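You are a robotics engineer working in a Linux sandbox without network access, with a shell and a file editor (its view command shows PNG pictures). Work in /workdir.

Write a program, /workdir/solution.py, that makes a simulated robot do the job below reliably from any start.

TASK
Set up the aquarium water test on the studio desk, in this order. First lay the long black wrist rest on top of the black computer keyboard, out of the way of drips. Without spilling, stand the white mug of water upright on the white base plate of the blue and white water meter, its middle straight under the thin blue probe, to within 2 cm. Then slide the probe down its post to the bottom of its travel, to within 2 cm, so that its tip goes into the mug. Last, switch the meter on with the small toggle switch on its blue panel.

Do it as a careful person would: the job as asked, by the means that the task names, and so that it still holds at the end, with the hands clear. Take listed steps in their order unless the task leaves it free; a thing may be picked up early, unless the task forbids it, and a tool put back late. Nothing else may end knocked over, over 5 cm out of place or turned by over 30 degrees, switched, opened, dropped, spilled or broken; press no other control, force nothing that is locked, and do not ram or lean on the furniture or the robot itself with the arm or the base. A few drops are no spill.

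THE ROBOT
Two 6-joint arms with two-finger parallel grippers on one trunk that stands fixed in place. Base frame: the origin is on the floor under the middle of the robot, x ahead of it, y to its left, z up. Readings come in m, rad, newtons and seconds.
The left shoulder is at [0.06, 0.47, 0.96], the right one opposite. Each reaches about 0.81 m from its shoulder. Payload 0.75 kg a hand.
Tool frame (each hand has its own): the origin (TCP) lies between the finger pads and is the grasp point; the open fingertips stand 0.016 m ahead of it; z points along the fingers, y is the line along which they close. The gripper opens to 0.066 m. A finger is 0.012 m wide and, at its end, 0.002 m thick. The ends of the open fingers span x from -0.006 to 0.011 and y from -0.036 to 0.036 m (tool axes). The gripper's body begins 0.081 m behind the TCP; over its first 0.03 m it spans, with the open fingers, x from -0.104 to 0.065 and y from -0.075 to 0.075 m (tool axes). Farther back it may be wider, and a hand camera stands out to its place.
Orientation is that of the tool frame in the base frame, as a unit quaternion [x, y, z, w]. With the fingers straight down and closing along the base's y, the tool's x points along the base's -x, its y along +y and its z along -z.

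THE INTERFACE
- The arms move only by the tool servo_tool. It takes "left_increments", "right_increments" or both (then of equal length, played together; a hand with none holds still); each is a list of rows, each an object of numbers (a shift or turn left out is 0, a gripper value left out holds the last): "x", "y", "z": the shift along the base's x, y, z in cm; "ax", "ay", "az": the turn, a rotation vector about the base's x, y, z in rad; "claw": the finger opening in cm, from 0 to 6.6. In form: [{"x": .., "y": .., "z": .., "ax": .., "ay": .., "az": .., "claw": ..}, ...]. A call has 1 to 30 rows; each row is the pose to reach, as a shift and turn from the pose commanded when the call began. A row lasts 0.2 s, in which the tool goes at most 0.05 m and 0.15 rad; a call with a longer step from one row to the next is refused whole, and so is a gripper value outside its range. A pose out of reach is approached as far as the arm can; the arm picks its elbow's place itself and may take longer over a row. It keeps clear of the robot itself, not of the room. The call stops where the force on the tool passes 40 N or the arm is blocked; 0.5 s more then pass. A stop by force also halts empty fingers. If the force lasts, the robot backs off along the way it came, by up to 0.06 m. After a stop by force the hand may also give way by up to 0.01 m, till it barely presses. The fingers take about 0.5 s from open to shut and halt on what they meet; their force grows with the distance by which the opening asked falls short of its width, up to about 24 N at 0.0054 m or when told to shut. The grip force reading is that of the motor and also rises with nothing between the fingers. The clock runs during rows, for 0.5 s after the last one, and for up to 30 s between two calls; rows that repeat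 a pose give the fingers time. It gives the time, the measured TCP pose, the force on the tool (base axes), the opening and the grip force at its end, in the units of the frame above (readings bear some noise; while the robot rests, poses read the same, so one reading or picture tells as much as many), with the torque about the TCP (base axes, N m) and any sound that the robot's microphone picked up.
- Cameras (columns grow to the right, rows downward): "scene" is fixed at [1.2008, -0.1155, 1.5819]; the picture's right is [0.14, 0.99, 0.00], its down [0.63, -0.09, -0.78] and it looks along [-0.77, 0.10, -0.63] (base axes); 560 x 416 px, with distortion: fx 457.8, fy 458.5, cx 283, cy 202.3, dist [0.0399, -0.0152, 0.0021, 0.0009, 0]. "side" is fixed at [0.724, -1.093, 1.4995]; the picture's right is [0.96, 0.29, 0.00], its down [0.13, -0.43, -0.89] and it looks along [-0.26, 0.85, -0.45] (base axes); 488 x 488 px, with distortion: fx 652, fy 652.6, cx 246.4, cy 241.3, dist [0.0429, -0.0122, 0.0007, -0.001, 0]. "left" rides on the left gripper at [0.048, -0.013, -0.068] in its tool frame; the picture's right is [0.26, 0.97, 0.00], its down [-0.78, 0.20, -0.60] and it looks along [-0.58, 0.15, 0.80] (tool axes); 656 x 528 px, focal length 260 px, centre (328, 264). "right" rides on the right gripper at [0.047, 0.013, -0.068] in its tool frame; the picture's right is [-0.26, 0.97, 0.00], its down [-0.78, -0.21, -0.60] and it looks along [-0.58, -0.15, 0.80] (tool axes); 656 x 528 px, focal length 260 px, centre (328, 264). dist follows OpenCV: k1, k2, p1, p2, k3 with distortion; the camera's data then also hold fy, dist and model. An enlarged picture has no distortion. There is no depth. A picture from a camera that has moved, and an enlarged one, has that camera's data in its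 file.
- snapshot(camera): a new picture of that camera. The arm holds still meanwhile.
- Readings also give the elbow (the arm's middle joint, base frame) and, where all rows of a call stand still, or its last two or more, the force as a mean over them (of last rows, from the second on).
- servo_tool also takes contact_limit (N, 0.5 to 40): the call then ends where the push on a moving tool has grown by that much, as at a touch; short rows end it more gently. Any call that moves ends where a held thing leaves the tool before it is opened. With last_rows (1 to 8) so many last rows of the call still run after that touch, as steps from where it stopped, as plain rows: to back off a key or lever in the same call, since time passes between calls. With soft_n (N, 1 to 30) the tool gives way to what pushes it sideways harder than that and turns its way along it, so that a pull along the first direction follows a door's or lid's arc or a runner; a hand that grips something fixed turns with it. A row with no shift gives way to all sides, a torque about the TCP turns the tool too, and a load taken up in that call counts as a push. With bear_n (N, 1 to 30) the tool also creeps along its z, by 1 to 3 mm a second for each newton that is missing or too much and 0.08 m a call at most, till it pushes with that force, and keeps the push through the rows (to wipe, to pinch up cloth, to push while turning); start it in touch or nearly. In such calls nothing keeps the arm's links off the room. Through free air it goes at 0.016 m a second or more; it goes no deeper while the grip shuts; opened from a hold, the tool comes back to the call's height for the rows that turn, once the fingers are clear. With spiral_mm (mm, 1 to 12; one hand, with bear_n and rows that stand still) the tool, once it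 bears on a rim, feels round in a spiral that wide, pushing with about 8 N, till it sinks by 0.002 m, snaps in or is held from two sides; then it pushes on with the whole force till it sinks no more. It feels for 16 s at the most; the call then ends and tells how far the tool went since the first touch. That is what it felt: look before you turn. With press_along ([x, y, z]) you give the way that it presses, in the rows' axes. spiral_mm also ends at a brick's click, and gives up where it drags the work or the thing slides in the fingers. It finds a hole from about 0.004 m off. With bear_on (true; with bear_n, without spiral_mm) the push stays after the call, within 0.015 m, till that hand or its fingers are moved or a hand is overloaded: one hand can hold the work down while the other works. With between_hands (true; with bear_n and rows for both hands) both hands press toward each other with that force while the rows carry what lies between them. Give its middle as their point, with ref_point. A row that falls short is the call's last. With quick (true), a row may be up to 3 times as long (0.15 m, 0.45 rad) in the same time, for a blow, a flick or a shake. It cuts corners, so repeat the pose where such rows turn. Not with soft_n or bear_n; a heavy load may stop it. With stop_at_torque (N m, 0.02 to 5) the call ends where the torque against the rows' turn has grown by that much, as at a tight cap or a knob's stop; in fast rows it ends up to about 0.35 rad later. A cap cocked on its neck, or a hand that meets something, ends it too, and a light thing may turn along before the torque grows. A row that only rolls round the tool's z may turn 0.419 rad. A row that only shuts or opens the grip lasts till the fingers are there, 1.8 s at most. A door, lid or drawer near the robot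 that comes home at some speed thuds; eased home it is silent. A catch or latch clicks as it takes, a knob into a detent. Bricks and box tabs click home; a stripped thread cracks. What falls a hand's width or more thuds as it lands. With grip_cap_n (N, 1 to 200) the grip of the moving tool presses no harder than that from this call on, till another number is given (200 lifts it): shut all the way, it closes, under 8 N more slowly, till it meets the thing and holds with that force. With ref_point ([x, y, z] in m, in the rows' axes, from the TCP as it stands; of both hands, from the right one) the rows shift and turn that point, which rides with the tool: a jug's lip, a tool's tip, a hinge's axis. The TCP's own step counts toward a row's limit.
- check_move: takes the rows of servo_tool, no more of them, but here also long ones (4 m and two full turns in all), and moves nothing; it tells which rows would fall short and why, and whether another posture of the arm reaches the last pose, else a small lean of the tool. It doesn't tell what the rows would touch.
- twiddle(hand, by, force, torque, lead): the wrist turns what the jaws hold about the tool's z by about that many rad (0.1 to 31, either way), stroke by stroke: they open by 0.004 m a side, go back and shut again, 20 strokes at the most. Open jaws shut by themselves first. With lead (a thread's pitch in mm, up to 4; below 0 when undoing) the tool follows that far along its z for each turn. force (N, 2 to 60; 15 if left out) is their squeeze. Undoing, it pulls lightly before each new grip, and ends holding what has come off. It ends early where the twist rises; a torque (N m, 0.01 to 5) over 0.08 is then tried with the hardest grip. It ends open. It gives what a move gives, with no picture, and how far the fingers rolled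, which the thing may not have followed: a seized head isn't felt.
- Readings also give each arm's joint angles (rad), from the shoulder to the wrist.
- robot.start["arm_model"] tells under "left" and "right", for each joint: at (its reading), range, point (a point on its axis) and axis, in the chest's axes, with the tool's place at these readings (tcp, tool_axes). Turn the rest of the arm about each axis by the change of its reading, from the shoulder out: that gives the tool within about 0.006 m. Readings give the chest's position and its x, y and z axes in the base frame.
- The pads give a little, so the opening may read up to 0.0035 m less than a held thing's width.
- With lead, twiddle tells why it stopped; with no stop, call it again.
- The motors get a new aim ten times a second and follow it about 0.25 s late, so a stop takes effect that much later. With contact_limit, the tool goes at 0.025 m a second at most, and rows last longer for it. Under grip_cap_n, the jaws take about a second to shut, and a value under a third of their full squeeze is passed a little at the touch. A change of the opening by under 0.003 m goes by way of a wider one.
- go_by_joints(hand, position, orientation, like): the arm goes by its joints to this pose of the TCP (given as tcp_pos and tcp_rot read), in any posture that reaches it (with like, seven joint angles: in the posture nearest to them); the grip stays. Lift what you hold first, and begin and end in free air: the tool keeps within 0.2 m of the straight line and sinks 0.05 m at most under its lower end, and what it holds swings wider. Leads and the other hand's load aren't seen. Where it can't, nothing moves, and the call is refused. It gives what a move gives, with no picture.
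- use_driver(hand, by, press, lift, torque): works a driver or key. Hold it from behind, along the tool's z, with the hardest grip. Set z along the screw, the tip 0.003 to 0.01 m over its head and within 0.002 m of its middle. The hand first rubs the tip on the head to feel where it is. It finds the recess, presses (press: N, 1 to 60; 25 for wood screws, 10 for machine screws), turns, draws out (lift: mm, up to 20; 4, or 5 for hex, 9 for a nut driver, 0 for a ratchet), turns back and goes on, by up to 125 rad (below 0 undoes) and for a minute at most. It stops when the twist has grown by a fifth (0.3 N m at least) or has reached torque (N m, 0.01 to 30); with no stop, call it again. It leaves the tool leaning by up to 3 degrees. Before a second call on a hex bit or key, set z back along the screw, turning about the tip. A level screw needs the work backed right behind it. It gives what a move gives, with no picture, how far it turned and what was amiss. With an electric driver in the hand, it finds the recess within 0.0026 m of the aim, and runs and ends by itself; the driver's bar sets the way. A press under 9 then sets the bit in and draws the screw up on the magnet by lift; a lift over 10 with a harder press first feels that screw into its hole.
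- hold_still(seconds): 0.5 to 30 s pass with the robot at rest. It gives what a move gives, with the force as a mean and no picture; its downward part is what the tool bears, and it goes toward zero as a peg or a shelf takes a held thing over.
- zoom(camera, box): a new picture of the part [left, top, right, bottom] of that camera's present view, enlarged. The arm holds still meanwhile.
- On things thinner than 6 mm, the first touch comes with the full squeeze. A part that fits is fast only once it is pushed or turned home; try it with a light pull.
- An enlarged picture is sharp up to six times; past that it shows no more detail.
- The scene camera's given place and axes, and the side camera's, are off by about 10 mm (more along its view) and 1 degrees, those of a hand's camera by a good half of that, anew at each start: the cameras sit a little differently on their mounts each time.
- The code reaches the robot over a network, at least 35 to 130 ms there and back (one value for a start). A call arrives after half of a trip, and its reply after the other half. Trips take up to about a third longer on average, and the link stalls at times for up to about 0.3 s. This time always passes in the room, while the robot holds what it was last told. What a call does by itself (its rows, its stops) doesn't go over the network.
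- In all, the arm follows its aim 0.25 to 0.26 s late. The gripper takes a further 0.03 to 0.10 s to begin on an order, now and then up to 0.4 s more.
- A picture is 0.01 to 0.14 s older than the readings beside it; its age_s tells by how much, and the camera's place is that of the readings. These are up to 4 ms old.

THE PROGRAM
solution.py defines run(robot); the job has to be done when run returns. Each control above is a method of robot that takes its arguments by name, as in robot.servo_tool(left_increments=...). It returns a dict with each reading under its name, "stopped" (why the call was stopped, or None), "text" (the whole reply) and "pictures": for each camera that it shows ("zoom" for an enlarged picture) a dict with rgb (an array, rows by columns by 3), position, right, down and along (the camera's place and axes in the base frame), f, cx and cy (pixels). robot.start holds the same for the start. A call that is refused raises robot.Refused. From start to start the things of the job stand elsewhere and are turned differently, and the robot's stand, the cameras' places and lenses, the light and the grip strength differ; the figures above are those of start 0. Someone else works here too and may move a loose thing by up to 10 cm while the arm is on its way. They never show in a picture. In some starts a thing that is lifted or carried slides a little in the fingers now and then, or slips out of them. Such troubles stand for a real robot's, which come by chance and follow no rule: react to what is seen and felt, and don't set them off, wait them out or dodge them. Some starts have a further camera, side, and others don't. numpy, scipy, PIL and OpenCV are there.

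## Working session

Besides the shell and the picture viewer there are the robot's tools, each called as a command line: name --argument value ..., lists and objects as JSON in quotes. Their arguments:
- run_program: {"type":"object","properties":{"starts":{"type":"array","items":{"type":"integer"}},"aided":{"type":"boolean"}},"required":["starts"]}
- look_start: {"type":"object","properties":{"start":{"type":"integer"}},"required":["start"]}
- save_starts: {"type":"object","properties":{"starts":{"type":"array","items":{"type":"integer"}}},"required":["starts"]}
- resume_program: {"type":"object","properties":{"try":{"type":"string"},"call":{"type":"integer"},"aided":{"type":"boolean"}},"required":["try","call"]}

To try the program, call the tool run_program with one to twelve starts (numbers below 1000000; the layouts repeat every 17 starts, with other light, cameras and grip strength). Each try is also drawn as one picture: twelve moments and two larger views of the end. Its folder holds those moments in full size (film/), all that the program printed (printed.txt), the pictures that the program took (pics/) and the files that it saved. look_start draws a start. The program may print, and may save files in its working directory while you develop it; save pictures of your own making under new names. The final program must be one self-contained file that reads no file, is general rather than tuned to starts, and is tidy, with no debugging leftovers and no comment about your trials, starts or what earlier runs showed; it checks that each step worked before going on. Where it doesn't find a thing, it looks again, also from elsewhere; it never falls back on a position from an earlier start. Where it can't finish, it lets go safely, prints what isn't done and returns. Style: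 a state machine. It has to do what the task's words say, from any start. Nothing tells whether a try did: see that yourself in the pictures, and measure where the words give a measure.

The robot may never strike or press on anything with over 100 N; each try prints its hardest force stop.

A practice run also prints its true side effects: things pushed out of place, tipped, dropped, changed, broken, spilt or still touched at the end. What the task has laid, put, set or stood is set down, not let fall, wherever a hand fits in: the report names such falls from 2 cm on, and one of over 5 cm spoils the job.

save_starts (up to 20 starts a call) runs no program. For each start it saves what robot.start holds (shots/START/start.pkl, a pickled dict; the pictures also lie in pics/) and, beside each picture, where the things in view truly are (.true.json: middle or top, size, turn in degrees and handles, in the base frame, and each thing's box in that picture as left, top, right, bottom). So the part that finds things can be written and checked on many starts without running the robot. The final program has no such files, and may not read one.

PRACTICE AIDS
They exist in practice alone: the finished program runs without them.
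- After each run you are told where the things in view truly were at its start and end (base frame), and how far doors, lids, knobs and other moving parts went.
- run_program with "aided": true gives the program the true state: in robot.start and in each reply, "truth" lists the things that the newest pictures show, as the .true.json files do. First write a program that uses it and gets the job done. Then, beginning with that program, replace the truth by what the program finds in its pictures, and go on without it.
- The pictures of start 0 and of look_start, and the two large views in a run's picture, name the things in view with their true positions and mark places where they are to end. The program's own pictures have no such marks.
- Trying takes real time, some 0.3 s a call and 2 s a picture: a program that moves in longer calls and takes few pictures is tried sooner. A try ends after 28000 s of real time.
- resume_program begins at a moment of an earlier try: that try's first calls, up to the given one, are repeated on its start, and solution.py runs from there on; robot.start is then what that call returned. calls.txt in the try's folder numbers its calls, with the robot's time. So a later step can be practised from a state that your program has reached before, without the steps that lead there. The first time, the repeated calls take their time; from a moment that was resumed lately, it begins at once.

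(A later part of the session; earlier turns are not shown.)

```bash
cd /workdir && cat src/c_view.py
```

```text
# ---------------------------------------------------------------- pictures

def sample(image, pixels):
    """The image's values at pixels of any shape; zero outside it."""
    grid = np.clip(pixels, -9, 9999).astype(np.float32).reshape(-1, pixels.shape[-2], 2)
    return cv2.remap(image, grid, None, cv2.INTER_LINEAR).reshape(pixels.shape[:-1] + image.shape[2:])


def blurred(image, sigma):
    return cv2.GaussianBlur(image, (0, 0), sigma)


def edge_field(grey, soft):
    """Edge strength below 1 in each pixel, as a vector at twice the gradient's angle."""
    down, right = np.gradient(grey)
    size = np.hypot(down, right) + 1e-6
    return np.dstack([right ** 2 - down ** 2, 2 * right * down]) / (size * (size + soft))[..., None]


def doubled(normals):
    return np.stack([normals[..., 0] ** 2 - normals[..., 1] ** 2, 2 * normals[..., 0] * normals[..., 1]], -1)


def peaks(profiles, offsets):
    """Where each row of profiles is highest, and how high; the height is zero at a row's end."""
    rows, best = np.arange(len(profiles)), profiles.argmax(1)
    inner = np.clip(best, 1, len(offsets) - 2)
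    before, top, after = (profiles[rows, inner + k] for k in (-1, 0, 1))
    between = np.clip((before - after) / np.minimum(2 * (before - 2 * top + after), -1e-9), -1, 1)
    return offsets[inner] + between * (offsets[1] - offsets[0]), top * (best == inner)


class Lens:
    """A pinhole camera at a place."""

    def __init__(self, place, axes, focal, centre):
        self.place, self.axes, self.focal, self.centre = place, axes, focal, centre

    def project(self, points):
        local = (points - self.place) @ self.axes
        return local[..., :2] / np.maximum(local[..., 2:], 1e-3) * self.focal + self.centre

    def normals(self, points, tangents):
        """In the picture, the directions to the left of lines through these points."""
        along = self.project(points + 1e-4 * tangents) - self.project(points)
        return along[..., ::-1] * [1, -1] / (np.linalg.norm(along, axis=-1, keepdims=True) + 1e-12)

    def moved(self, pivot, rot, shift=0.0):
        return Lens(pivot + rot @ (self.place - pivot) + shift, rot @ self.axes, self.focal, self.centre)


class View:
    """A hand camera's picture, with the hand's pose as it was read."""

    def __init__(self, rgb, lens, hand):
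        self.lens, self.hand = lens, hand
        colour = blurred(rgb.astype(np.float32), 0.7) + 10
        self.grey = np.log(colour.mean(2))
        self.soft = blurred(colour.mean(2), 2.4)
        self.blue = np.log(colour[..., 2] / colour[..., 0])
        self.clear = np.zeros(self.grey.shape, np.float32)
        self.clear[3:-3, 3:-3] = 1

    def tilted(self, tilt):
        return self.lens.moved(self.hand, turn(tilt))

    def without(self, thing, seen):
        """This view with a thing hidden."""
        view = copy.copy(self)
        view.clear = self.clear.copy()
        view.hide(self.tilted(seen.tilt).project(seen.at(thing.HULL)))
        return view

    def hide(self, pixels):
        hull = cv2.convexHull(np.clip(pixels, -5000, 5000).astype(np.int32))
        cv2.fillConvexPoly(self.clear, hull, 0)
        cv2.polylines(self.clear, [hull], True, 0, 7)


class Eye:
    """A hand's camera; it learns how it sits on its mount from where it sees the open fingers."""

    CORNERS = 1e-3 * np.array([[7.9, -0.2, 18.3], [-2.1, -0.1, 16.1], [-24.1, 6.0, -45.0], [1.7, 1.7, -1.0],
                               [-16.9, 6.8, -52.0], [9.0, 6.0, -40.0], [17.3, 5.5, -34.0], [18.2, 24.8, -35.0]])
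    EDGES = [(1, 2), (0, 6), (3, 4), (3, 5), (0, 7)]
    ROOT = 1e-3 * np.array([[x, y, z] for y in (6, 45) for x, z in ((20, -39), (27, -45), (20, -60), (-20, -85))])

    def __init__(self, arm):
        self.arm = arm
        picture = arm.robot.start["pictures"][arm.side]
        axes = turn(turn_vector(np.array([picture["right"], picture["down"], picture["along"]]).T))
        self.given = Lens((picture["position"] - arm.pos) @ arm.rot, arm.rot.T @ axes,
                          picture["f"], np.array([picture["cx"], picture["cy"]]))
        self.mount, self.fields = self.given, []
        self.view(picture)

    def look(self):
        return self.view(self.arm.robot.snapshot(camera=self.arm.side)["pictures"][self.arm.side])

    def view(self, picture):
        arm = self.arm
        view = View(picture["rgb"], None, arm.pos)
        if arm.width > OPEN - 0.001 and len(self.fields) < 5:
            self.fields.append(edge_field(view.grey, 0.1))
            self.calibrate(np.mean(self.fields, 0))
        view.lens = self.mount.moved(np.zeros(3), arm.rot, arm.pos)
        for part in self.fingers(self.CORNERS, arm.width) + self.fingers(self.ROOT, arm.width):
            view.hide(self.mount.project(part))
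        return view

    @staticmethod
    def fingers(points, width):
        return [(points + Y * width / 2) * [1, side, 1] for side in (-1, 1)]

    def calibrate(self, field):
        ends = np.array([[finger[a], finger[b]] for finger in self.fingers(self.CORNERS, OPEN)
                         for a, b in self.EDGES])
        points = np.concatenate([np.linspace(a, b, 14)[2:-2] for a, b in ends])
        tangents = np.repeat(ends[:, 1] - ends[:, 0], 10, 0)

        def lens(error):
            return self.given.moved(self.given.place, turn(error[3:]), error[:3])

        error = np.zeros(6)
        for step, count, blur in ((0.002, 12, 3.5), (0.0008, 4, 1.5)):
            shifts = error[:3] + step * (np.indices([2 * count + 1] * 3).reshape(3, -1, 1).T - count)[0][:, None]
            seen = sample(blurred(field, blur), self.given.project(points - shifts))
            match = (seen * doubled(lens(error).normals(points, tangents))).sum((1, 2))
            error[:3] = shifts[match.argmax(), 0]
        field = blurred(field, 0.7)
        for reach in (7, 4, 3):
            pixels, normals = lens(error).project(points), lens(error).normals(points, tangents)
            offsets = np.arange(-reach, reach + 0.1, 0.5)
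            seen = sample(field, pixels[:, None] + normals[:, None] * offsets[:, None])
            found, strength = peaks((seen * doubled(normals)[:, None]).sum(2), offsets)

            def misses(error):
                off = ((lens(error).project(points) - pixels) * normals).sum(1) - found
                return np.r_[off * (strength > 0.08), error[:3] / 0.02, error[3:] / 0.015]

            error = least_squares(misses, error, loss="cauchy", f_scale=reach / 4, x_scale=1e-3).x
        self.mount = lens(error)


class Plan:
    """A view laid flat on a level plane, in turned axes, to score every place of a thing at once."""

    def __init__(self, view, lens, centre, yaw, half, step):
        self.step = step
        ticks = np.arange(-half, half + step / 2, step)
        self.points = centre + np.stack(np.meshgrid(ticks, ticks, [0.0], indexing="ij"), -1)[:, :, 0] @ yawed(yaw).T
        self.pixels = lens.project(self.points)
        self.clear = cv2.erode((sample(view.clear, self.pixels) > 0.99).astype(np.float32), np.ones((3, 3)))

    def edges(self, grey, soft):
        """How strongly edges run along x (above 0) or along y (below 0), and how strong any edge is."""
        field = edge_field(sample(grey, self.pixels), soft)
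        return field[..., 0], np.hypot(field[..., 0], field[..., 1])

    def mean(self, image, xs, ys, unseen=0.0):
        """For every place, the image's mean over a box beside it; what is hidden leans to unseen."""
        size = [int(round((high - low) / self.step)) // 2 * 2 + 1 for low, high in (ys, xs)]
        shift = np.float32([[1, 0, -np.mean(ys) / self.step], [0, 1, -np.mean(xs) / self.step]])
        both = np.dstack([image * self.clear, self.clear]).astype(np.float32)
        both = cv2.warpAffine(cv2.blur(both, size, borderType=cv2.BORDER_CONSTANT), shift, image.shape[::-1])
        return (both[..., 0] + 0.15 * unseen) / (both[..., 1] + 0.15)

    def spread(self, image, x, y):
        """The highest value within x and y of every place."""
        return cv2.dilate(image, np.ones([2 * int(round(reach / self.step)) + 1 for reach in (x, y)]))


class Sighting:
    """Where a thing stands by the hand's readings, and the tilt of the hand that the picture showed."""

    def __init__(self, origin, yaw, tilt=(0.0, 0.0, 0.0), score=0.0, count=0):
        self.origin, self.yaw, self.tilt = np.array(origin, float), yaw, np.array(tilt, float)
        self.score, self.count = score, count

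    def at(self, local):
        return self.origin + np.asarray(local) @ yawed(self.yaw).T

    def local(self, points):
        return (points - self.origin) @ yawed(self.yaw)

    def axes(self, heading, lean, roll=0.0):
        """The tool's axes, as they must read for the fingers to truly point that way."""
        return turn(-self.tilt) @ pointing(heading, lean, roll)


def scan(view, thing, guess, radius, yaw_range=0.0):
    """The best place and yaw for a thing within a radius and a range of yaws around a guess."""
    above, lens = guess.origin + Z * thing.FACE, view.tilted(guess.tilt)
    blur = 0.4 * thing.STEP * lens.focal / np.linalg.norm(above - lens.place)
    grey, blue = blurred(view.grey, blur), blurred(view.blue, blur)
    best = Sighting(guess.origin, guess.yaw, guess.tilt, -np.inf)
    for yaw in guess.yaw + np.arange(-yaw_range, yaw_range + 1, 2.0):
        plan = Plan(view, lens, above, yaw, radius + thing.EXTENT, thing.STEP)
        score = np.where(np.linalg.norm(plan.points - above, axis=2) < radius, thing.score(plan, grey, blue), -9)
        index = np.unravel_index(score.argmax(), score.shape)
        if score[index] > best.score:
            best = Sighting(plan.points[index] - Z * thing.FACE, yaw, guess.tilt, score[index])
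    return best


def stroke(start, end, count, kind):
    """Points of a straight edge; its kind says what there is more of on its left."""
    points = np.linspace(start, end, count + 2)[1:-1]
    return points, np.tile(np.subtract(end, start), (count, 1)), np.full(count, kind)


def frame(xs, ys, z, count, kind):
    corners = [(xs[0], ys[0], z), (xs[1], ys[0], z), (xs[1], ys[1], z), (xs[0], ys[1], z)]
    return [stroke(corners[k - 1], corners[k], count, kind) for k in range(4)]


def rod(eye, foot, radius, heights, count, kind):
    """The two sides of an upright rod."""
    beside = np.cross(Z, eye - foot)
    beside *= radius / np.linalg.norm(beside)
    low, high = foot + Z * heights[0], foot + Z * heights[1]
    return [stroke(high - beside, low - beside, count, kind), stroke(low + beside, high + beside, count, kind)]


LIGHT, DARK, BLUE, SHADING, ANY = range(5)


def fit(view, thing, guess, reaches=(9, 6, 4, 3), tilt_spread=0.05, height_spread=0.01):
    """Refines a sighting on the thing's edges; its score is the share of them that were found."""
    start = np.r_[guess.origin, np.radians(guess.yaw), guess.tilt[:2]]
    spread = np.array([0.04, 0.04, height_spread, 0.2, tilt_spread, tilt_spread])

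    def placed(state):
        return Sighting(state[:3], np.degrees(state[3]), np.r_[state[4:], 0.0])

    state = start
    for reach in reaches:
        seen = placed(state)
        lens = view.tilted(seen.tilt)
        points, tangents, kinds = map(np.concatenate, zip(*thing.outline(seen.local(lens.place))))
        pixels = lens.project(seen.at(points))
        normals = lens.normals(seen.at(points), tangents @ yawed(seen.yaw).T)
        offsets = np.arange(-reach - 1, reach + 1.1, 0.5)
        across = pixels[:, None] + normals[:, None] * offsets[:, None]
        clear = sample(view.clear, across).min(1) > 0.99
        band = across + np.array([-1.5, 0, 1.5])[:, None, None, None] * (normals[:, None, ::-1] * [1, -1])
        grey, blue, soft = (sample(image, band).mean(0) for image in (view.grey, view.blue, view.soft))
        grey, blue, soft = np.gradient([grey, blue, 2 * soft / (soft[:, -1:] + 1)], 0.5, axis=2)
        found, strength = peaks(np.choose(kinds[:, None], [grey, -grey, blue, soft, np.abs(grey)]), offsets)
        weight = clear * np.clip(strength / 0.02 - 0.5, 0, 1)

        def gaps(state):
            seen = placed(state)
            return ((view.tilted(seen.tilt).project(seen.at(points)) - pixels) * normals).sum(1) - found

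        def misses(state):
            scale = max(0.6, reach / 5)
            off = gaps(state) / scale
            return np.r_[weight * np.sign(off) * np.sqrt(np.log1p(off ** 2)), (state - start) / spread]

        state = least_squares(misses, state, x_scale=spread, max_nfev=20).x
    seen = placed(state)
    seen.count = int(np.sum((weight > 0.3) & (np.abs(gaps(state)) < 1.2)))
    seen.score = seen.count / max(1, clear.sum())
    return seen
```

```bash
cd /workdir && cat src/d_things.py
```

```text
# ---------------------------------------------------------------- things

DESK = 0.79


class WristRest:
    """Its origin is the middle of its underside, with x along it."""

    HALF_LENGTH, HALF_WIDTH, HEIGHT = 0.21, 0.03, 0.016
    FACE, EXTENT, STEP = 0.013, 0.23, 0.003
    HULL = np.array(list(itertools.product((-0.21, 0.21), (-0.03, 0.03), (0.0, 0.016))))

    @staticmethod
    def score(plan, grey, blue):
        along, rough = plan.edges(grey, 0.04)
        long, short = plan.spread(along, 0, 0.003), plan.spread(-along, 0.003, 0)
        sides = [plan.mean(long, xs, (y, y), 0.2) for y in (-0.029, 0.029) for xs in ((-0.19, 0), (0, 0.19))]
        ends = [plan.spread(plan.mean(short, (x, x), (-0.021, 0.021), 0.2), 0.012, 0) for x in (-0.209, 0.209)]
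        outline = np.prod(np.maximum(sides + ends, 0.02), 0) ** (1 / 6)
        return outline - plan.mean(rough, (-0.19, 0.19), (-0.018, 0.018), 0.3)

    @staticmethod
    def outline(eye):
        return [stroke((-0.2, -0.0298, 0.011), (0.2, -0.0298, 0.011), 50, LIGHT),
                stroke((0.2, 0.0248, 0.016), (-0.2, 0.0248, 0.016), 50, SHADING),
                stroke((0.206, -0.024, 0.015), (0.206, 0.024, 0.015), 10, ANY),
                stroke((-0.206, 0.024, 0.015), (-0.206, -0.024, 0.015), 10, ANY)]


class Keyboard:
    """Its origin is the middle of its underside, with x along it."""

    KEYS = 0.021
    FACE, EXTENT, STEP = 0.015, 0.25, 0.003

    @staticmethod
    def score(plan, grey, blue):
        along, rough = plan.edges(grey, 0.06)
        long, short = plan.spread(along, 0, 0.003), plan.spread(-along, 0.003, 0)
        keys = [plan.mean(image, xs, (-0.036, 0.036), 0.2) for image in (long, short) for xs in ((-0.2, 0), (0, 0.2))]
        sides = [plan.spread(plan.mean(long, (-0.2, 0.2), (y, y), 0.2), 0, 0.003) for y in (-0.073, 0.073)]
        ends = [plan.spread(plan.mean(short, (x, x), (-0.066, 0.066), 0.2), 0.006, 0) for x in (-0.216, 0.216)]
        beyond = sum(plan.mean(rough, xs, (-0.05, 0.05), 0.2) for xs in ((-0.25, -0.235), (0.235, 0.25)))
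        return np.prod(np.maximum(keys + sides + ends, 0.02), 0) ** (1 / 8) - 0.3 * beyond

    @classmethod
    def find(cls, view, guess, radius, yaw_range):
        """Like scan, with the yaw taken from the edges of the keys."""
        seen = scan(view, cls, guess, radius, yaw_range)
        plan = Plan(view, view.tilted(seen.tilt), seen.origin + Z * cls.FACE, seen.yaw, 0.21, 0.0015)
        field = edge_field(blurred(sample(view.grey, plan.pixels), 1.0), 0.06) @ [1, 1j]
        keys = (np.abs(seen.local(plan.points)[..., 1]) < 0.06) & (cv2.erode(plan.clear, np.ones((5, 5))) > 0)
        seen.yaw -= np.degrees(np.angle(np.sum(field[keys] ** 2))) / 4
        return scan(view, cls, seen, 0.03)


class Mug:
    """Its origin is the middle of its foot; its yaw is where the handle points."""

    RADIUS, WALL, HEIGHT = 0.039, 0.003, 0.095
    MIDDLE = 0.019 * X
    FACE, EXTENT, STEP = HEIGHT, 0.05, 0.0015
    HULL = np.array([point + Z * height for height in (0.0, HEIGHT)
                     for point in [0.039 * toward(yaw) for yaw in range(0, 360, 30)] + [0.077 * X]])

    @classmethod
    def score(cls, plan, grey, blue):
        slope = np.gradient(sample(grey, plan.pixels))
        slope = slope * plan.clear / (np.hypot(*slope) + 0.06)
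        reach = int(cls.EXTENT / plan.step)
        outward = plan.step * (np.indices([2 * reach + 1] * 2) - reach)
        distance = np.hypot(*outward) + 1e-9

        def rise(radius):
            ring = np.exp(-((distance - radius) / 0.0012) ** 2)
            ring /= ring.sum()
            total = sum(cv2.filter2D(part, -1, ring * way / distance) for part, way in zip(slope, outward))
            return total / (cv2.filter2D(plan.clear, -1, ring) + 0.2)

        return np.sqrt(np.maximum(rise(cls.RADIUS - 0.0045), 0) * np.maximum(-rise(cls.RADIUS + 0.0005), 0))

    @classmethod
    def outline(cls, eye):
        angles = np.radians(np.arange(0, 360, 6))
        outward = np.c_[np.cos(angles), np.sin(angles), 0 * angles]
        rims = [(radius * outward + Z * (cls.HEIGHT - 0.0005), np.cross(Z, outward), np.full(len(angles), kind))
                for radius, kind in ((cls.RADIUS, LIGHT), (cls.RADIUS - cls.WALL, DARK))]
        return rims if eye[2] > 0.25 else rims[:1]

    @classmethod
    def handle(cls, sightings):
        """Where the handle points: a light bar, dark on both sides and beyond its end, in pairs of view and mug."""
        yaws, length = np.arange(-180.0, 180.0, 3.0), np.linspace(0.05, 0.068, 6)
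        patches = [(length, (-0.003, 0, 0.003)), (length, (-0.012, -0.016)), (length, (0.012, 0.016)),
                   ((0.083, 0.087, 0.091), (-0.004, 0, 0.004))]
        score = np.zeros(len(yaws))
        for view, mug in sightings:
            greys, shows = [], []
            for patch, share in zip(patches, (25, 75, 75, 75)):
                local = np.array(list(itertools.product(*patch, [0.075])))
                pixels = view.tilted(mug.tilt).project(mug.origin + np.array([local @ yawed(yaw).T for yaw in yaws]))
                greys.append(np.percentile(sample(view.grey, pixels), share, axis=1))
                shows.append(sample(view.clear, pixels).min(1) > 0.99)
            score += shows[0] * np.where(shows[1:], np.clip((greys[0] - greys[1:]) / 0.6, 0, 1), 0.4).min(0)
        return yaws[(score + np.roll(score, 1) + np.roll(score, -1)).argmax()]

    @classmethod
    def grip(cls, heading):
        """From the mug's origin to where a hand with this heading pinches its wall."""
        return (cls.RADIUS - cls.WALL / 2) * toward(heading + 90) + Z * (cls.HEIGHT - 0.012)


class Meter:
    """Its origin is on the base plate under the probe, with x toward the post."""

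    PLATE = 0.012
    PANEL_X, PANEL_Y, PANEL_Z = (-0.055, 0.085), (-0.165, -0.065), 0.04
    FACE, EXTENT, STEP = PANEL_Z, 0.2, 0.003
    KNOB, CARRIAGE, TRAVEL = np.array([-0.008, 0.0, 0.263]), 0.231, 0.103
    PIVOT, LEVER, THROW = np.array([-0.015, -0.09, PANEL_Z]), 0.026, np.radians(25)

    @classmethod
    def score(cls, plan, grey, blue):
        grey, blue = sample(grey, plan.pixels), sample(blue, plan.pixels)
        blue = np.clip(blue - np.median(blue[plan.clear > 0]), 0, 0.4) if plan.clear.any() else 0 * blue
        grey -= np.median(grey[plan.clear > 0]) if plan.clear.any() else 0
        panel = np.minimum(*[plan.mean(blue, xs, (-0.162, -0.068)) for xs in ((-0.052, 0.024), (0.056, 0.082))])
        around = sum(plan.mean(blue, xs, ys) for xs, ys in (
            ((-0.07, -0.058), cls.PANEL_Y), ((0.088, 0.1), cls.PANEL_Y),
            (cls.PANEL_X, (-0.18, -0.168)), (cls.PANEL_X, (-0.062, -0.05))))
        plate = plan.mean(np.clip(grey, 0, 0.8), (-0.05, 0.06), (-0.04, 0.04))
        return panel - 0.4 * around + 0.1 * plate

    @classmethod
    def outline(cls, eye):
        front, left = (-0.012 if facing else -0.0025 for facing in (eye[0] < -0.065, eye[1] > 0.065))
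        return [*frame((-0.0537, 0.0833), (-0.1641, -0.0665), 0.039, 16, BLUE),
                *frame((0.0305, 0.0494), (-0.1587, -0.0721), 0.039, 10, DARK),
                stroke((-0.0653, 0.06, front), (-0.0653, -0.06, front), 20, LIGHT),
                stroke((0.09, 0.0653, left), (-0.06, 0.0653, left), 20, LIGHT),
                stroke((0.0946, -0.04, -0.002), (0.0946, 0.06, -0.002), 12, LIGHT),
                *rod(eye, 0 * X, 0.0042, (0.12, 0.19), 10, BLUE),
                *rod(eye, 0.083 * X, 0.0068, (0.01, 0.12), 8, ANY)]

    @staticmethod
    def bears(local):
        """Whether a mug with its middle here stands on the plate."""
        return -0.058 < local[0] < 0.06 and -0.04 < local[1] < 0.058

    @staticmethod
    def handle_clash(yaw):
        """By how many degrees a mug's handle misses the directions free of the housing, the post and the fingers."""
        return max(0.0, min(abs(wrapped(yaw + 168)) - 28, abs(wrapped(yaw - 65)) - 35))

    @classmethod
    def drop(cls, view, meter):
        """How far down the probe is, by where its blue rod meets the carriage in a view from the side."""
        lens = view.tilted(meter.tilt)
        eye = meter.local(lens.place)
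        heights = np.arange(0.06, 0.27, 0.001)
        beside = toward(bearing(eye) + 90) * np.arange(-0.006, 0.0061, 0.001)[:, None, None]
        blue = sample(view.blue, lens.project(meter.at(beside + Z * heights[:, None])))
        blue = np.clip(blue.max(0) - np.median(view.blue), 0, 0.6)
        ends = np.convolve(blue, np.r_[-np.ones(20), 0, np.ones(20)] / 20, "valid")
        top = heights[20 + ends.argmax()]
        require(ends.max() > 0.1, "the probe does not show")
        return cls.CARRIAGE - top - 0.009 * (eye[2] - top) / abs(eye[1])

    @classmethod
    def is_on(cls, view, meter):
        """Whether the end of the switch's lever hides the blue panel on the far side, not on the near one."""
        patch = np.array(list(itertools.product((-0.002, 0, 0.002), (-0.002, 0, 0.002), [cls.LEVER])))
        ends = np.array([cls.PIVOT + patch @ turn(Y * angle).T for angle in (-cls.THROW, cls.THROW)])
        off, on = sample(view.blue, view.tilted(meter.tilt).project(meter.at(ends))).mean(1)
        require(abs(off - on) > 0.1, "the switch does not show")
        return on < off
```

```bash
cd /workdir && cat src/e_job.py; cat dev/rec.py dev/tr.py
```

```text
# ---------------------------------------------------------------- the job

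class Hold:
    """A thing in a hand."""

    def __init__(self, arm, seen):
        self.arm, self.seen, self.pos, self.rot = arm, seen, arm.pos, arm.rot

    def pose(self, origin, yaw):
        """The hand's position and axes that put the thing there."""
        change = yawed(yaw - self.seen.yaw)
        return origin + change @ (self.pos - self.seen.origin), change @ self.rot

    def now(self):
        """Where the thing is if it has kept its place in the hand."""
        change = self.arm.rot @ self.rot.T
        return Sighting(self.arm.pos + change @ (self.seen.origin - self.pos),
                        self.seen.yaw + np.degrees(turn_vector(change)[2]), self.seen.tilt)


class Job:
    """The state machine: each state is a method that acts, checks and returns the next state."""

    STEPS = ("laying the wrist rest on the keyboard", "standing the mug under the probe",
             "lowering the probe", "switching the meter on")
    VISITS = 8

    LEFT_VIEWS = [((0.36, 0.34, 1.13), 0), ((0.47, 0.33, 1.13), 0), ((0.41, 0.22, 1.16), 0), ((0.41, 0.46, 1.16), 0)]
    RIGHT_VIEWS = [((0.31, -0.15, 1.12), 10), ((0.39, -0.24, 1.15), 0), ((0.41, -0.33, 1.16), 0), ((0.38, -0.02, 1.15), 20)]
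    FINGERTIP = np.array([0.008, 0.0, 0.018])
    STAGE, SEAT = np.array([-0.115, 0.075, 0.0]), np.array([-0.04, 0.04, 0.0])

    def __init__(self, robot):
        self.robot = robot
        self.left, self.right = Arm(robot, "left"), Arm(robot, "right")
        self.left_eye, self.right_eye = Eye(self.left), Eye(self.right)
        self.visits, self.done = Counter(), 0
        self.rest = self.keyboard = self.meter = self.mug = self.overview = self.drop = self.hold = None
        self.floor, self.desk = 0.0, np.inf

    def run(self):
        state = self.find_rest
        while state:
            self.visits[state] += 1
            if self.visits[state] > self.VISITS:
                state = self.finish
            try:
                state = state()
            except (Trouble, self.robot.Refused) as trouble:
                print(f"{state.__name__}: {trouble}")
                state = self.recover

    def recover(self):
        self.let_go()
        return self.find_meter if self.done else self.find_rest

    def finish(self):
        self.let_go()
        with contextlib.suppress(Trouble, self.robot.Refused):
            self.park(self.right if self.done else self.left)
        print("Not done: " + "; ".join(self.STEPS[self.done:]) if self.STEPS[self.done:] else "The job is done.")

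    def let_go(self):
        """Sets down what the working hand holds, opens it and draws it back."""
        arm = self.right if self.done else self.left
        with contextlib.suppress(Trouble, self.robot.Refused):
            if self.hold and arm.width > 0.003:
                arm.lower(self.floor)
        self.hold = None
        with contextlib.suppress(Trouble, self.robot.Refused):
            arm.grip(max(0.03, min(OPEN, arm.width + 0.02)))
            if arm.pos[2] < DESK + 0.3:
                arm.withdraw()

    def park(self, arm):
        self.rise(arm)
        pos, heading = ((0.33, 0.47, 1.13), 20) if arm is self.left else self.RIGHT_VIEWS[0]
        arm.swing(np.array(pos), self.survey_axes(arm, heading))

    def rise(self, arm):
        """Takes a low hand up and toward its shoulder, clear of all that stands on the desk."""
        height = DESK + (0.2 if arm is self.left else 0.32)
        if arm.pos[2] < height:
            pos = np.r_[arm.pos[:2] + 0.04 * toward(bearing(arm.points[0] - arm.pos))[:2], height]
            arm.line(pos, arm.comfortable(pos, arm.rot))

    def survey_axes(self, arm, heading):
        return pointing(heading) if arm is self.left else pointing(heading, 35, 180)

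    def survey(self, eye, state, first):
        """Views of the desk from above; each visit of a state begins at another one."""
        views = self.LEFT_VIEWS if eye.arm is self.left else self.RIGHT_VIEWS
        self.rise(eye.arm)
        for index in range(len(views)):
            pos, heading = views[(first + self.visits[state] - 1 + index) % len(views)]
            eye.arm.swing(np.array(pos), self.survey_axes(eye.arm, heading))
            yield eye.look()

    # the wrist rest

    def find_rest(self):
        for view in self.survey(self.left_eye, self.find_rest, 0):
            self.rest = scan(view, WristRest, Sighting((0.46, 0.33, DESK), 90), 0.28, 60)
            if self.rest.score > 0.17:
                return self.find_keyboard
        raise Trouble("the wrist rest does not show")

    def find_keyboard(self):
        for view in self.survey(self.left_eye, self.find_keyboard, 1):
            rest = scan(view, WristRest, self.rest, 0.04, 6)
            keyboard = scan(view.without(WristRest, rest), Keyboard, Sighting((0.55, 0.33, DESK), 90), 0.24, 40)
            if keyboard.score > 0.14:
                break
        else:
            raise Trouble("the keyboard does not show")
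        pos = keyboard.origin + [-0.03, -0.03, 0.19]
        self.left.swing(pos, self.left.comfortable(pos, pointing(keyboard.yaw, -10)))
        view = self.left_eye.look()
        rest = scan(view, WristRest, self.rest, 0.04, 6)
        self.keyboard = scan(view.without(WristRest, rest), Keyboard, keyboard, 0.05, 8)
        require(self.keyboard.score > 0.16, "the keyboard is not where it was")
        return self.grasp_rest

    def grasp_rest(self):
        arm, rest = self.left, self.rest
        for height in (0.14, 0.075, 0.045):
            pos = rest.origin + Z * height
            arm.settle(pos, arm.comfortable(pos, rest.axes(rest.yaw, -10)), within=height / 40, claw=OPEN)
            view = self.left_eye.look()
            if height > 0.1:
                rest = fit(view, WristRest, scan(view, WristRest, rest, 0.05, 10))
            else:
                rest = fit(view, WristRest, rest, (6, 4, 3), 0.03, 0.005)
            require(rest.score > 0.7, "the wrist rest is not where it was")
        # Close to the keyboard, the far finger draws the wrist rest away from it on the way down.
        draw = 0.007 if -0.14 < rest.local(self.keyboard.origin)[1] < -0.08 else 0.0
        arm.line(rest.at([0, 0.001, 0.029]), speed=0.04)
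        arm.line(rest.at([0, 0.001 + draw, 0.021]), speed=0.03)
        rest = fit(self.left_eye.look(), WristRest, rest, (18, 12, 6, 4, 3), 0.02, 0.003)
        require(rest.score > 0.6 and rest.local(arm.pos)[2] < 0.028, "the fingers are not around the wrist rest")
        arm.grip(0)
        require(0.052 < arm.width < 0.064, "the fingers missed the wrist rest")
        self.desk = min(self.desk, rest.origin[2])
        self.floor = arm.pos[2] - rest.origin[2] + self.desk
        self.hold = Hold(arm, Sighting(rest.at(Y * rest.local(arm.pos)[1]), rest.yaw, rest.tilt))
        return self.lay_rest

    def lay_rest(self):
        arm, hold, keyboard = self.left, self.hold, self.keyboard

        def go(origin, yaw, height, speed):
            pos, rot = hold.pose(np.r_[origin[:2], self.desk + height], yaw)
            arm.line(arm.reachable(pos, rot), rot, speed)
            require(arm.width > 0.05, "the wrist rest slipped out")

        go(hold.seen.origin, hold.seen.yaw, 0.044, 0.06)
        for _ in range(3):
            go(keyboard.origin, keyboard.yaw, 0.042, 0.08)
            view = self.left_eye.look().without(WristRest, hold.now())
            keyboard.tilt = hold.seen.tilt
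            near, anywhere = (scan(view, Keyboard, keyboard, *ranges) for ranges in ((0.025, 4), (0.12, 20)))
            if anywhere.score < max(0.14, near.score + 0.03):
                break
            keyboard = anywhere
        go(keyboard.origin, keyboard.yaw, Keyboard.KEYS, 0.04)
        self.rest, self.keyboard, self.hold = hold.now(), keyboard, None
        arm.grip(OPEN)
        arm.withdraw(0.04)
        return self.check_rest

    def check_rest(self):
        pos = self.rest.origin + [-0.03, -0.04, 0.19]
        self.left.line(pos, self.left.comfortable(pos, self.rest.axes(self.rest.yaw, -10)))
        view = self.left_eye.look()
        rest = fit(view, WristRest, scan(view, WristRest, self.rest, 0.05, 10))
        self.keyboard.tilt = rest.tilt
        keyboard = scan(view.without(WristRest, rest), Keyboard, self.keyboard, 0.12, 14)
        along, across, _ = np.abs(keyboard.local(rest.origin))
        require(rest.score > 0.6 and keyboard.score > 0.15, "the wrist rest and the keyboard do not show")
        require(along < 0.06 and across < 0.035 and abs(rest.yaw - keyboard.yaw) < 12,
                "the wrist rest is not squarely on the keyboard")
        self.park(self.left)
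        self.done = 1
        return self.find_meter

    # the meter and the mug

    def find_meter(self):
        for view in self.survey(self.right_eye, self.find_meter, 1):
            meter = scan(view, Meter, Sighting((0.54, -0.25, DESK + Meter.PLATE), 0), 0.22, 40)
            self.meter = fit(view, Meter, meter, (12, 8, 5, 3, 2))
            if meter.score > 0.12 and self.meter.score > 0.45:
                return (self.check_mug, self.check_probe, self.check_switch)[self.done - 1]
        raise Trouble("the meter does not show")

    def watch_meter(self, local, heading, lean=35, claw=OPEN):
        """Takes the hand to a place beside the meter and finds the meter anew from there."""
        self.right.line(self.meter.at(local), self.meter.axes(self.meter.yaw + heading, lean, 180), claw=claw)
        view = self.right_eye.look()
        meter = max((fit(view, Meter, guess, (12, 8, 5, 3, 2), 0.03, 0.005)
                     for guess in (self.meter, scan(view, Meter, self.meter, 0.03, 4))), key=lambda seen: seen.count)
        require(meter.score > 0.45, "the meter is not where it was")
        self.meter = meter
        return view

    def check_mug(self):
        view = self.watch_meter(((-0.08, 0.05, 0.3), (-0.1, 0.07, 0.24))[self.visits[self.check_mug] % 2], -25)
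        meter = self.meter
        rim = scan(view, Mug, Sighting(meter.origin, self.mug.yaw if self.mug else 0, meter.tilt), 0.08)
        mug = fit(view, Mug, rim, (5, 3, 2), 0.003, 0.002)
        if not (self.mug and rim.score > 0.22 and mug.score > 0.4 and Meter.bears(meter.local(mug.origin))):
            return self.find_mug
        self.mug = mug
        if max(apart(mug.origin, meter.origin), apart(mug.at(Mug.MIDDLE), meter.origin)) > 0.015:
            return self.slide_mug
        self.done = 2
        return self.check_probe

    def find_mug(self):
        for view in self.survey(self.right_eye, self.find_mug, 0):
            rim = scan(view, Mug, Sighting((0.45, -0.12, DESK), 0, self.meter.tilt), 0.3)
            if rim.score > 0.25:
                self.mug = fit(view, Mug, rim, (4, 3, 2), 0.01, 0.005)
                self.overview = view
                require(not Meter.bears(self.meter.local(self.mug.origin)), "the mug is on the plate already")
                return self.grasp_mug
        raise Trouble("the mug does not show")

    def plan_grip(self):
        """The hand's heading at the mug, and the turn that brings the mug's handle clear of the meter."""
        mug, plans = self.mug, []
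        for heading in range(-40, 61, 5):
            pos = mug.origin + Mug.grip(heading)
            if abs(wrapped(mug.yaw - heading - 90)) > 45 and self.right.posture(pos, mug.axes(heading, 25, 180)) is not None:
                for last in range(-35, 11, 5):
                    change = self.meter.yaw + last - heading
                    cost = 10 * Meter.handle_clash(mug.yaw + change - self.meter.yaw) + abs(heading - 15) + last
                    plans.append((cost, heading, change))
        require(plans, "the mug is out of reach")
        return min(plans)[1:]

    @staticmethod
    def see_rim(view, guess):
        mug = fit(view, Mug, guess, (28, 18, 10, 6, 4, 3), 0.005, 0.02)
        require(mug.score > 0.4, "the mug is not where it was")
        return mug

    def grasp_mug(self):
        arm, mug = self.right, self.mug
        heading = min(15, bearing(mug.origin - arm.points[0]) - 10)
        pos = mug.origin + 0.03 * toward(heading + 90) - 0.05 * toward(heading) + Z * 0.23
        arm.line(pos, arm.comfortable(pos, mug.axes(heading, 33, 180)))
        view = self.right_eye.look()
        rim = scan(view, Mug, mug, 0.05)
        mug = fit(view, Mug, rim, (5, 3, 2), 0.01, 0.005)
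        require(rim.score > 0.25 and mug.score > 0.4, "the mug is not where it was")
        mug.yaw = Mug.handle([(self.overview, self.mug), (view, mug)])
        self.mug = mug
        heading, self.change = self.plan_grip()
        rot = mug.axes(heading, 25, 180)
        for height, claw in ((0.052, OPEN), (0.0, 0.04)):
            arm.settle(mug.origin + Mug.grip(heading) + Z * height, rot, within=0.004, speed=0.06, claw=claw)
            mug = self.see_rim(self.right_eye.look(), mug)
        arm.settle(mug.origin + Mug.grip(heading), rot, within=0.002, speed=0.04, claw=0.016)
        arm.grip(0)
        require(0.002 < arm.width < 0.014, "the fingers missed the mug's wall")
        self.floor = arm.pos[2]
        self.hold = Hold(arm, self.see_rim(self.right_eye.look(), mug))
        return self.carry_mug

    def carry_mug(self):
        arm, hold = self.right, self.hold
        start, yaw = self.meter.local(hold.seen.origin), hold.seen.yaw + self.change
        desk = hold.seen.origin[2]

        def go(local, yaw, height, speed=0.06):
            arm.line(*hold.pose(np.r_[self.meter.at(local)[:2], desk + height], yaw), speed)
            require(arm.width > 0.002, "the mug slipped out")

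        def watch():
            """Looks how the mug hangs in the fingers, and whether the meter is still in its place."""
            view = self.right_eye.look()
            mug = self.see_rim(view, hold.now())
            require(hold.now().origin[2] - mug.origin[2] < 0.008, "the mug slides in the fingers")
            meter = fit(view.without(Mug, mug), Meter, self.meter, (18, 12, 8, 5, 3, 2), 0.01, 0.003)
            require(meter.score > 0.3, "the meter is not where it was")
            self.meter = meter

        go(start, hold.seen.yaw, 0.024, 0.04)
        if start[0] > self.STAGE[0] + 0.01:
            go([self.STAGE[0], start[1], 0], hold.seen.yaw, 0.024)
        go(self.STAGE, yaw, 0.024)
        require(Meter.handle_clash(yaw - self.meter.yaw) < 8, "the mug needs another grip to turn its handle")
        watch()
        go(self.SEAT, yaw, 0.024)
        watch()
        go(self.SEAT, yaw, Meter.PLATE - 0.002, 0.03)
        arm.lower(self.floor + Meter.PLATE - 0.004)
        self.mug, self.hold = hold.now(), None
        arm.grip(0.03)
        arm.withdraw()
        return self.check_mug

    def slide_mug(self):
        """Pushes the mug under the probe with both fingertips, low on its wall."""
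        arm, mug = self.right, self.mug
        aim = self.meter.origin - (mug.at(Mug.MIDDLE) - mug.origin) / 2
        heading = self.meter.yaw + np.clip(wrapped(bearing(aim - mug.origin) - self.meter.yaw), -75, 0)
        way = toward(heading)
        length = (aim - mug.origin) @ way
        require(length > 0.002, "the mug cannot be pushed to its place")
        rot = self.meter.axes(heading, 35, 180)
        touch = mug.origin - 0.0335 * way + Z * 0.02 - pointing(heading, 35, 180) @ self.FINGERTIP
        arm.line(touch - 0.025 * way + Z * 0.11, rot, claw=0.04)
        arm.settle(touch - 0.015 * way, rot, within=0.002, speed=0.08)
        arm.line(touch + length * way, rot, speed=0.03)
        arm.withdraw()
        return self.check_mug

    # the probe and the switch

    def check_probe(self):
        self.drop = Meter.drop(self.watch_meter((-0.08, -0.1, 0.3), 0), self.meter)
        if self.drop < Meter.TRAVEL - 0.012:
            return self.lower_probe
        self.done = 3
        return self.check_switch

    def lower_probe(self):
        arm, drop = self.right, max(0.0, self.drop)
        self.watch_meter((-0.05, 0.005, 0.31), -10)
        knob, rot = self.meter.at(Meter.KNOB - Z * drop), self.meter.axes(self.meter.yaw - 10, 35, 180)
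        arm.line(knob - 0.04 * rot[:, 2], rot, claw=0.04)
        arm.settle(knob, rot, within=0.0015, speed=0.05)
        arm.grip(0)
        require(0.01 < arm.width < 0.022, "the fingers missed the probe's knob")
        arm.line(arm.pos - Z * (Meter.TRAVEL - drop + 0.008), rot, speed=0.04)
        arm.grip(0.04)
        arm.withdraw(0.1)
        return self.check_probe

    def check_switch(self):
        view = self.watch_meter((-0.055, -0.1, 0.15), 0, 30)
        if not Meter.is_on(view, self.meter):
            return self.flip_switch
        self.done = 4
        return self.finish

    def flip_switch(self):
        """Comes down well before the lever and pushes it over with the edge of the shut fingers."""
        arm = self.right
        behind = Meter.PIVOT - pointing(0, 27, 180) @ self.FINGERTIP
        self.watch_meter(behind + [-0.035, 0, 0.05], 0, 27, claw=0.003)
        self.watch_meter(behind + [-0.035, 0, 0.016], 0, 27, claw=0.003)
        rot = self.meter.axes(self.meter.yaw, 27, 180)
        arm.settle(self.meter.at(behind + [-0.025, 0, 0.014]), rot, within=0.0015, speed=0.04)
        arm.line(self.meter.at(behind + [0.006, 0, 0.014]), rot, speed=0.03)
        arm.line(self.meter.at(behind + [-0.025, 0, 0.03]), rot, speed=0.05)
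        return self.check_switch


def run(robot):
    Job(robot).run()


_run = run
_LOG = []
class _Rec:
    def __init__(s, robot):
        s._r = robot; s.start = robot.start; s.Refused = robot.Refused; s.log = [('start', {}, robot.start)]; s.truth = {}; s._note(robot.start)
    def _note(s, rep):
        for t in rep.get('truth', []): s.truth[t['name']] = t
    def __getattr__(s, name):
        def call(**k):
            rep = getattr(s._r, name)(**k); s.log.append((name, k, rep)); s._note(rep); _LOG.append(('call', len(s.log) - 1))
            extra = [l for l in rep['text'].split('\n') if not l.startswith(('left_', 'right_', 'chest', 't:', 'left joints', 'right joints', 'taken', 'zoom', 'truth')) and 'times; it has' not in l]
            if extra or rep.get('stopped'): print('   [%d] %s %s' % (len(s.log) - 1, rep.get('stopped'), ' | '.join(extra)[:200]))
            return rep
        return call
def _wrap(f):
    def g(view, thing, guess, *a):
        r = f(view, thing, guess, *a); _LOG.append((f.__name__, thing.__name__, copy.deepcopy(vars(guess)), a, copy.deepcopy(vars(r)))); return r
    return g
scan, fit = _wrap(scan), _wrap(fit)
def _state(n):
    f = getattr(Job, n)
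    def g(self):
        _LOG.append(('state', n)); return f(self)
    g.__name__ = n; setattr(Job, n, g)
for _n in [n for n in vars(Job) if n.split('_')[0] in ('find', 'grasp', 'lay', 'check', 'carry', 'slide', 'lower', 'flip', 'recover', 'finish')]: _state(_n)
def run(robot):
    import pickle
    np.set_printoptions(precision=4, suppress=True, linewidth=200)
    r = _Rec(robot)
    try: _run(r)
    finally: pickle.dump(r.log, open('log.pkl', 'wb')); pickle.dump(_LOG, open('trace.pkl', 'wb'))
"""prints the trace of a run: states, scans and fits, with errors against the truth if aided"""
import sys,pickle,numpy as np
NAMES={'WristRest':'wrist rest','Keyboard':'computer keyboard','Mug':'mug','Meter':'water meter sample stand'}
def origin(thing,t):
    if thing=='Meter': return np.array(t['top'])
    c=np.array(t['centre'])
    if thing=='Mug': y=np.radians(t['yaw']);return c-[.019*np.cos(y),.019*np.sin(y),.0475]
    return c-[0,0,.008 if thing=='WristRest' else .011]
for run in sys.argv[1:]:
    L=pickle.load(open(run+'/log.pkl','rb'));T={t['name']:t for t in L[0][2].get('truth',[])};o='';print('==',run,'t=',[r['t'] for n,k,r in L if 't' in r][-1])
    for e in pickle.load(open(run+'/trace.pkl','rb')):
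        if e[0]=='call':
            c=e[1]
            for t in L[c][2].get('truth',[]): T[t['name']]=t
            if L[c][0]=='snapshot': o+=' #%d'%c
        elif e[0]=='state': o+='\n'+e[1]+':'
        else:
            r=e[4];o+=' %s%s %.2f'%(e[0][0],e[1][:2],r['score'])
            if e[0]=='fit': o+='/%d'%r['count']
            if NAMES[e[1]] in T and (e[0]=='fit' or e[1]=='Keyboard'): o+='(%d,%d,%d)'%tuple(np.round(1e3*(r['origin']-origin(e[1],T[NAMES[e[1]]]))))
    print(o[1:])
```

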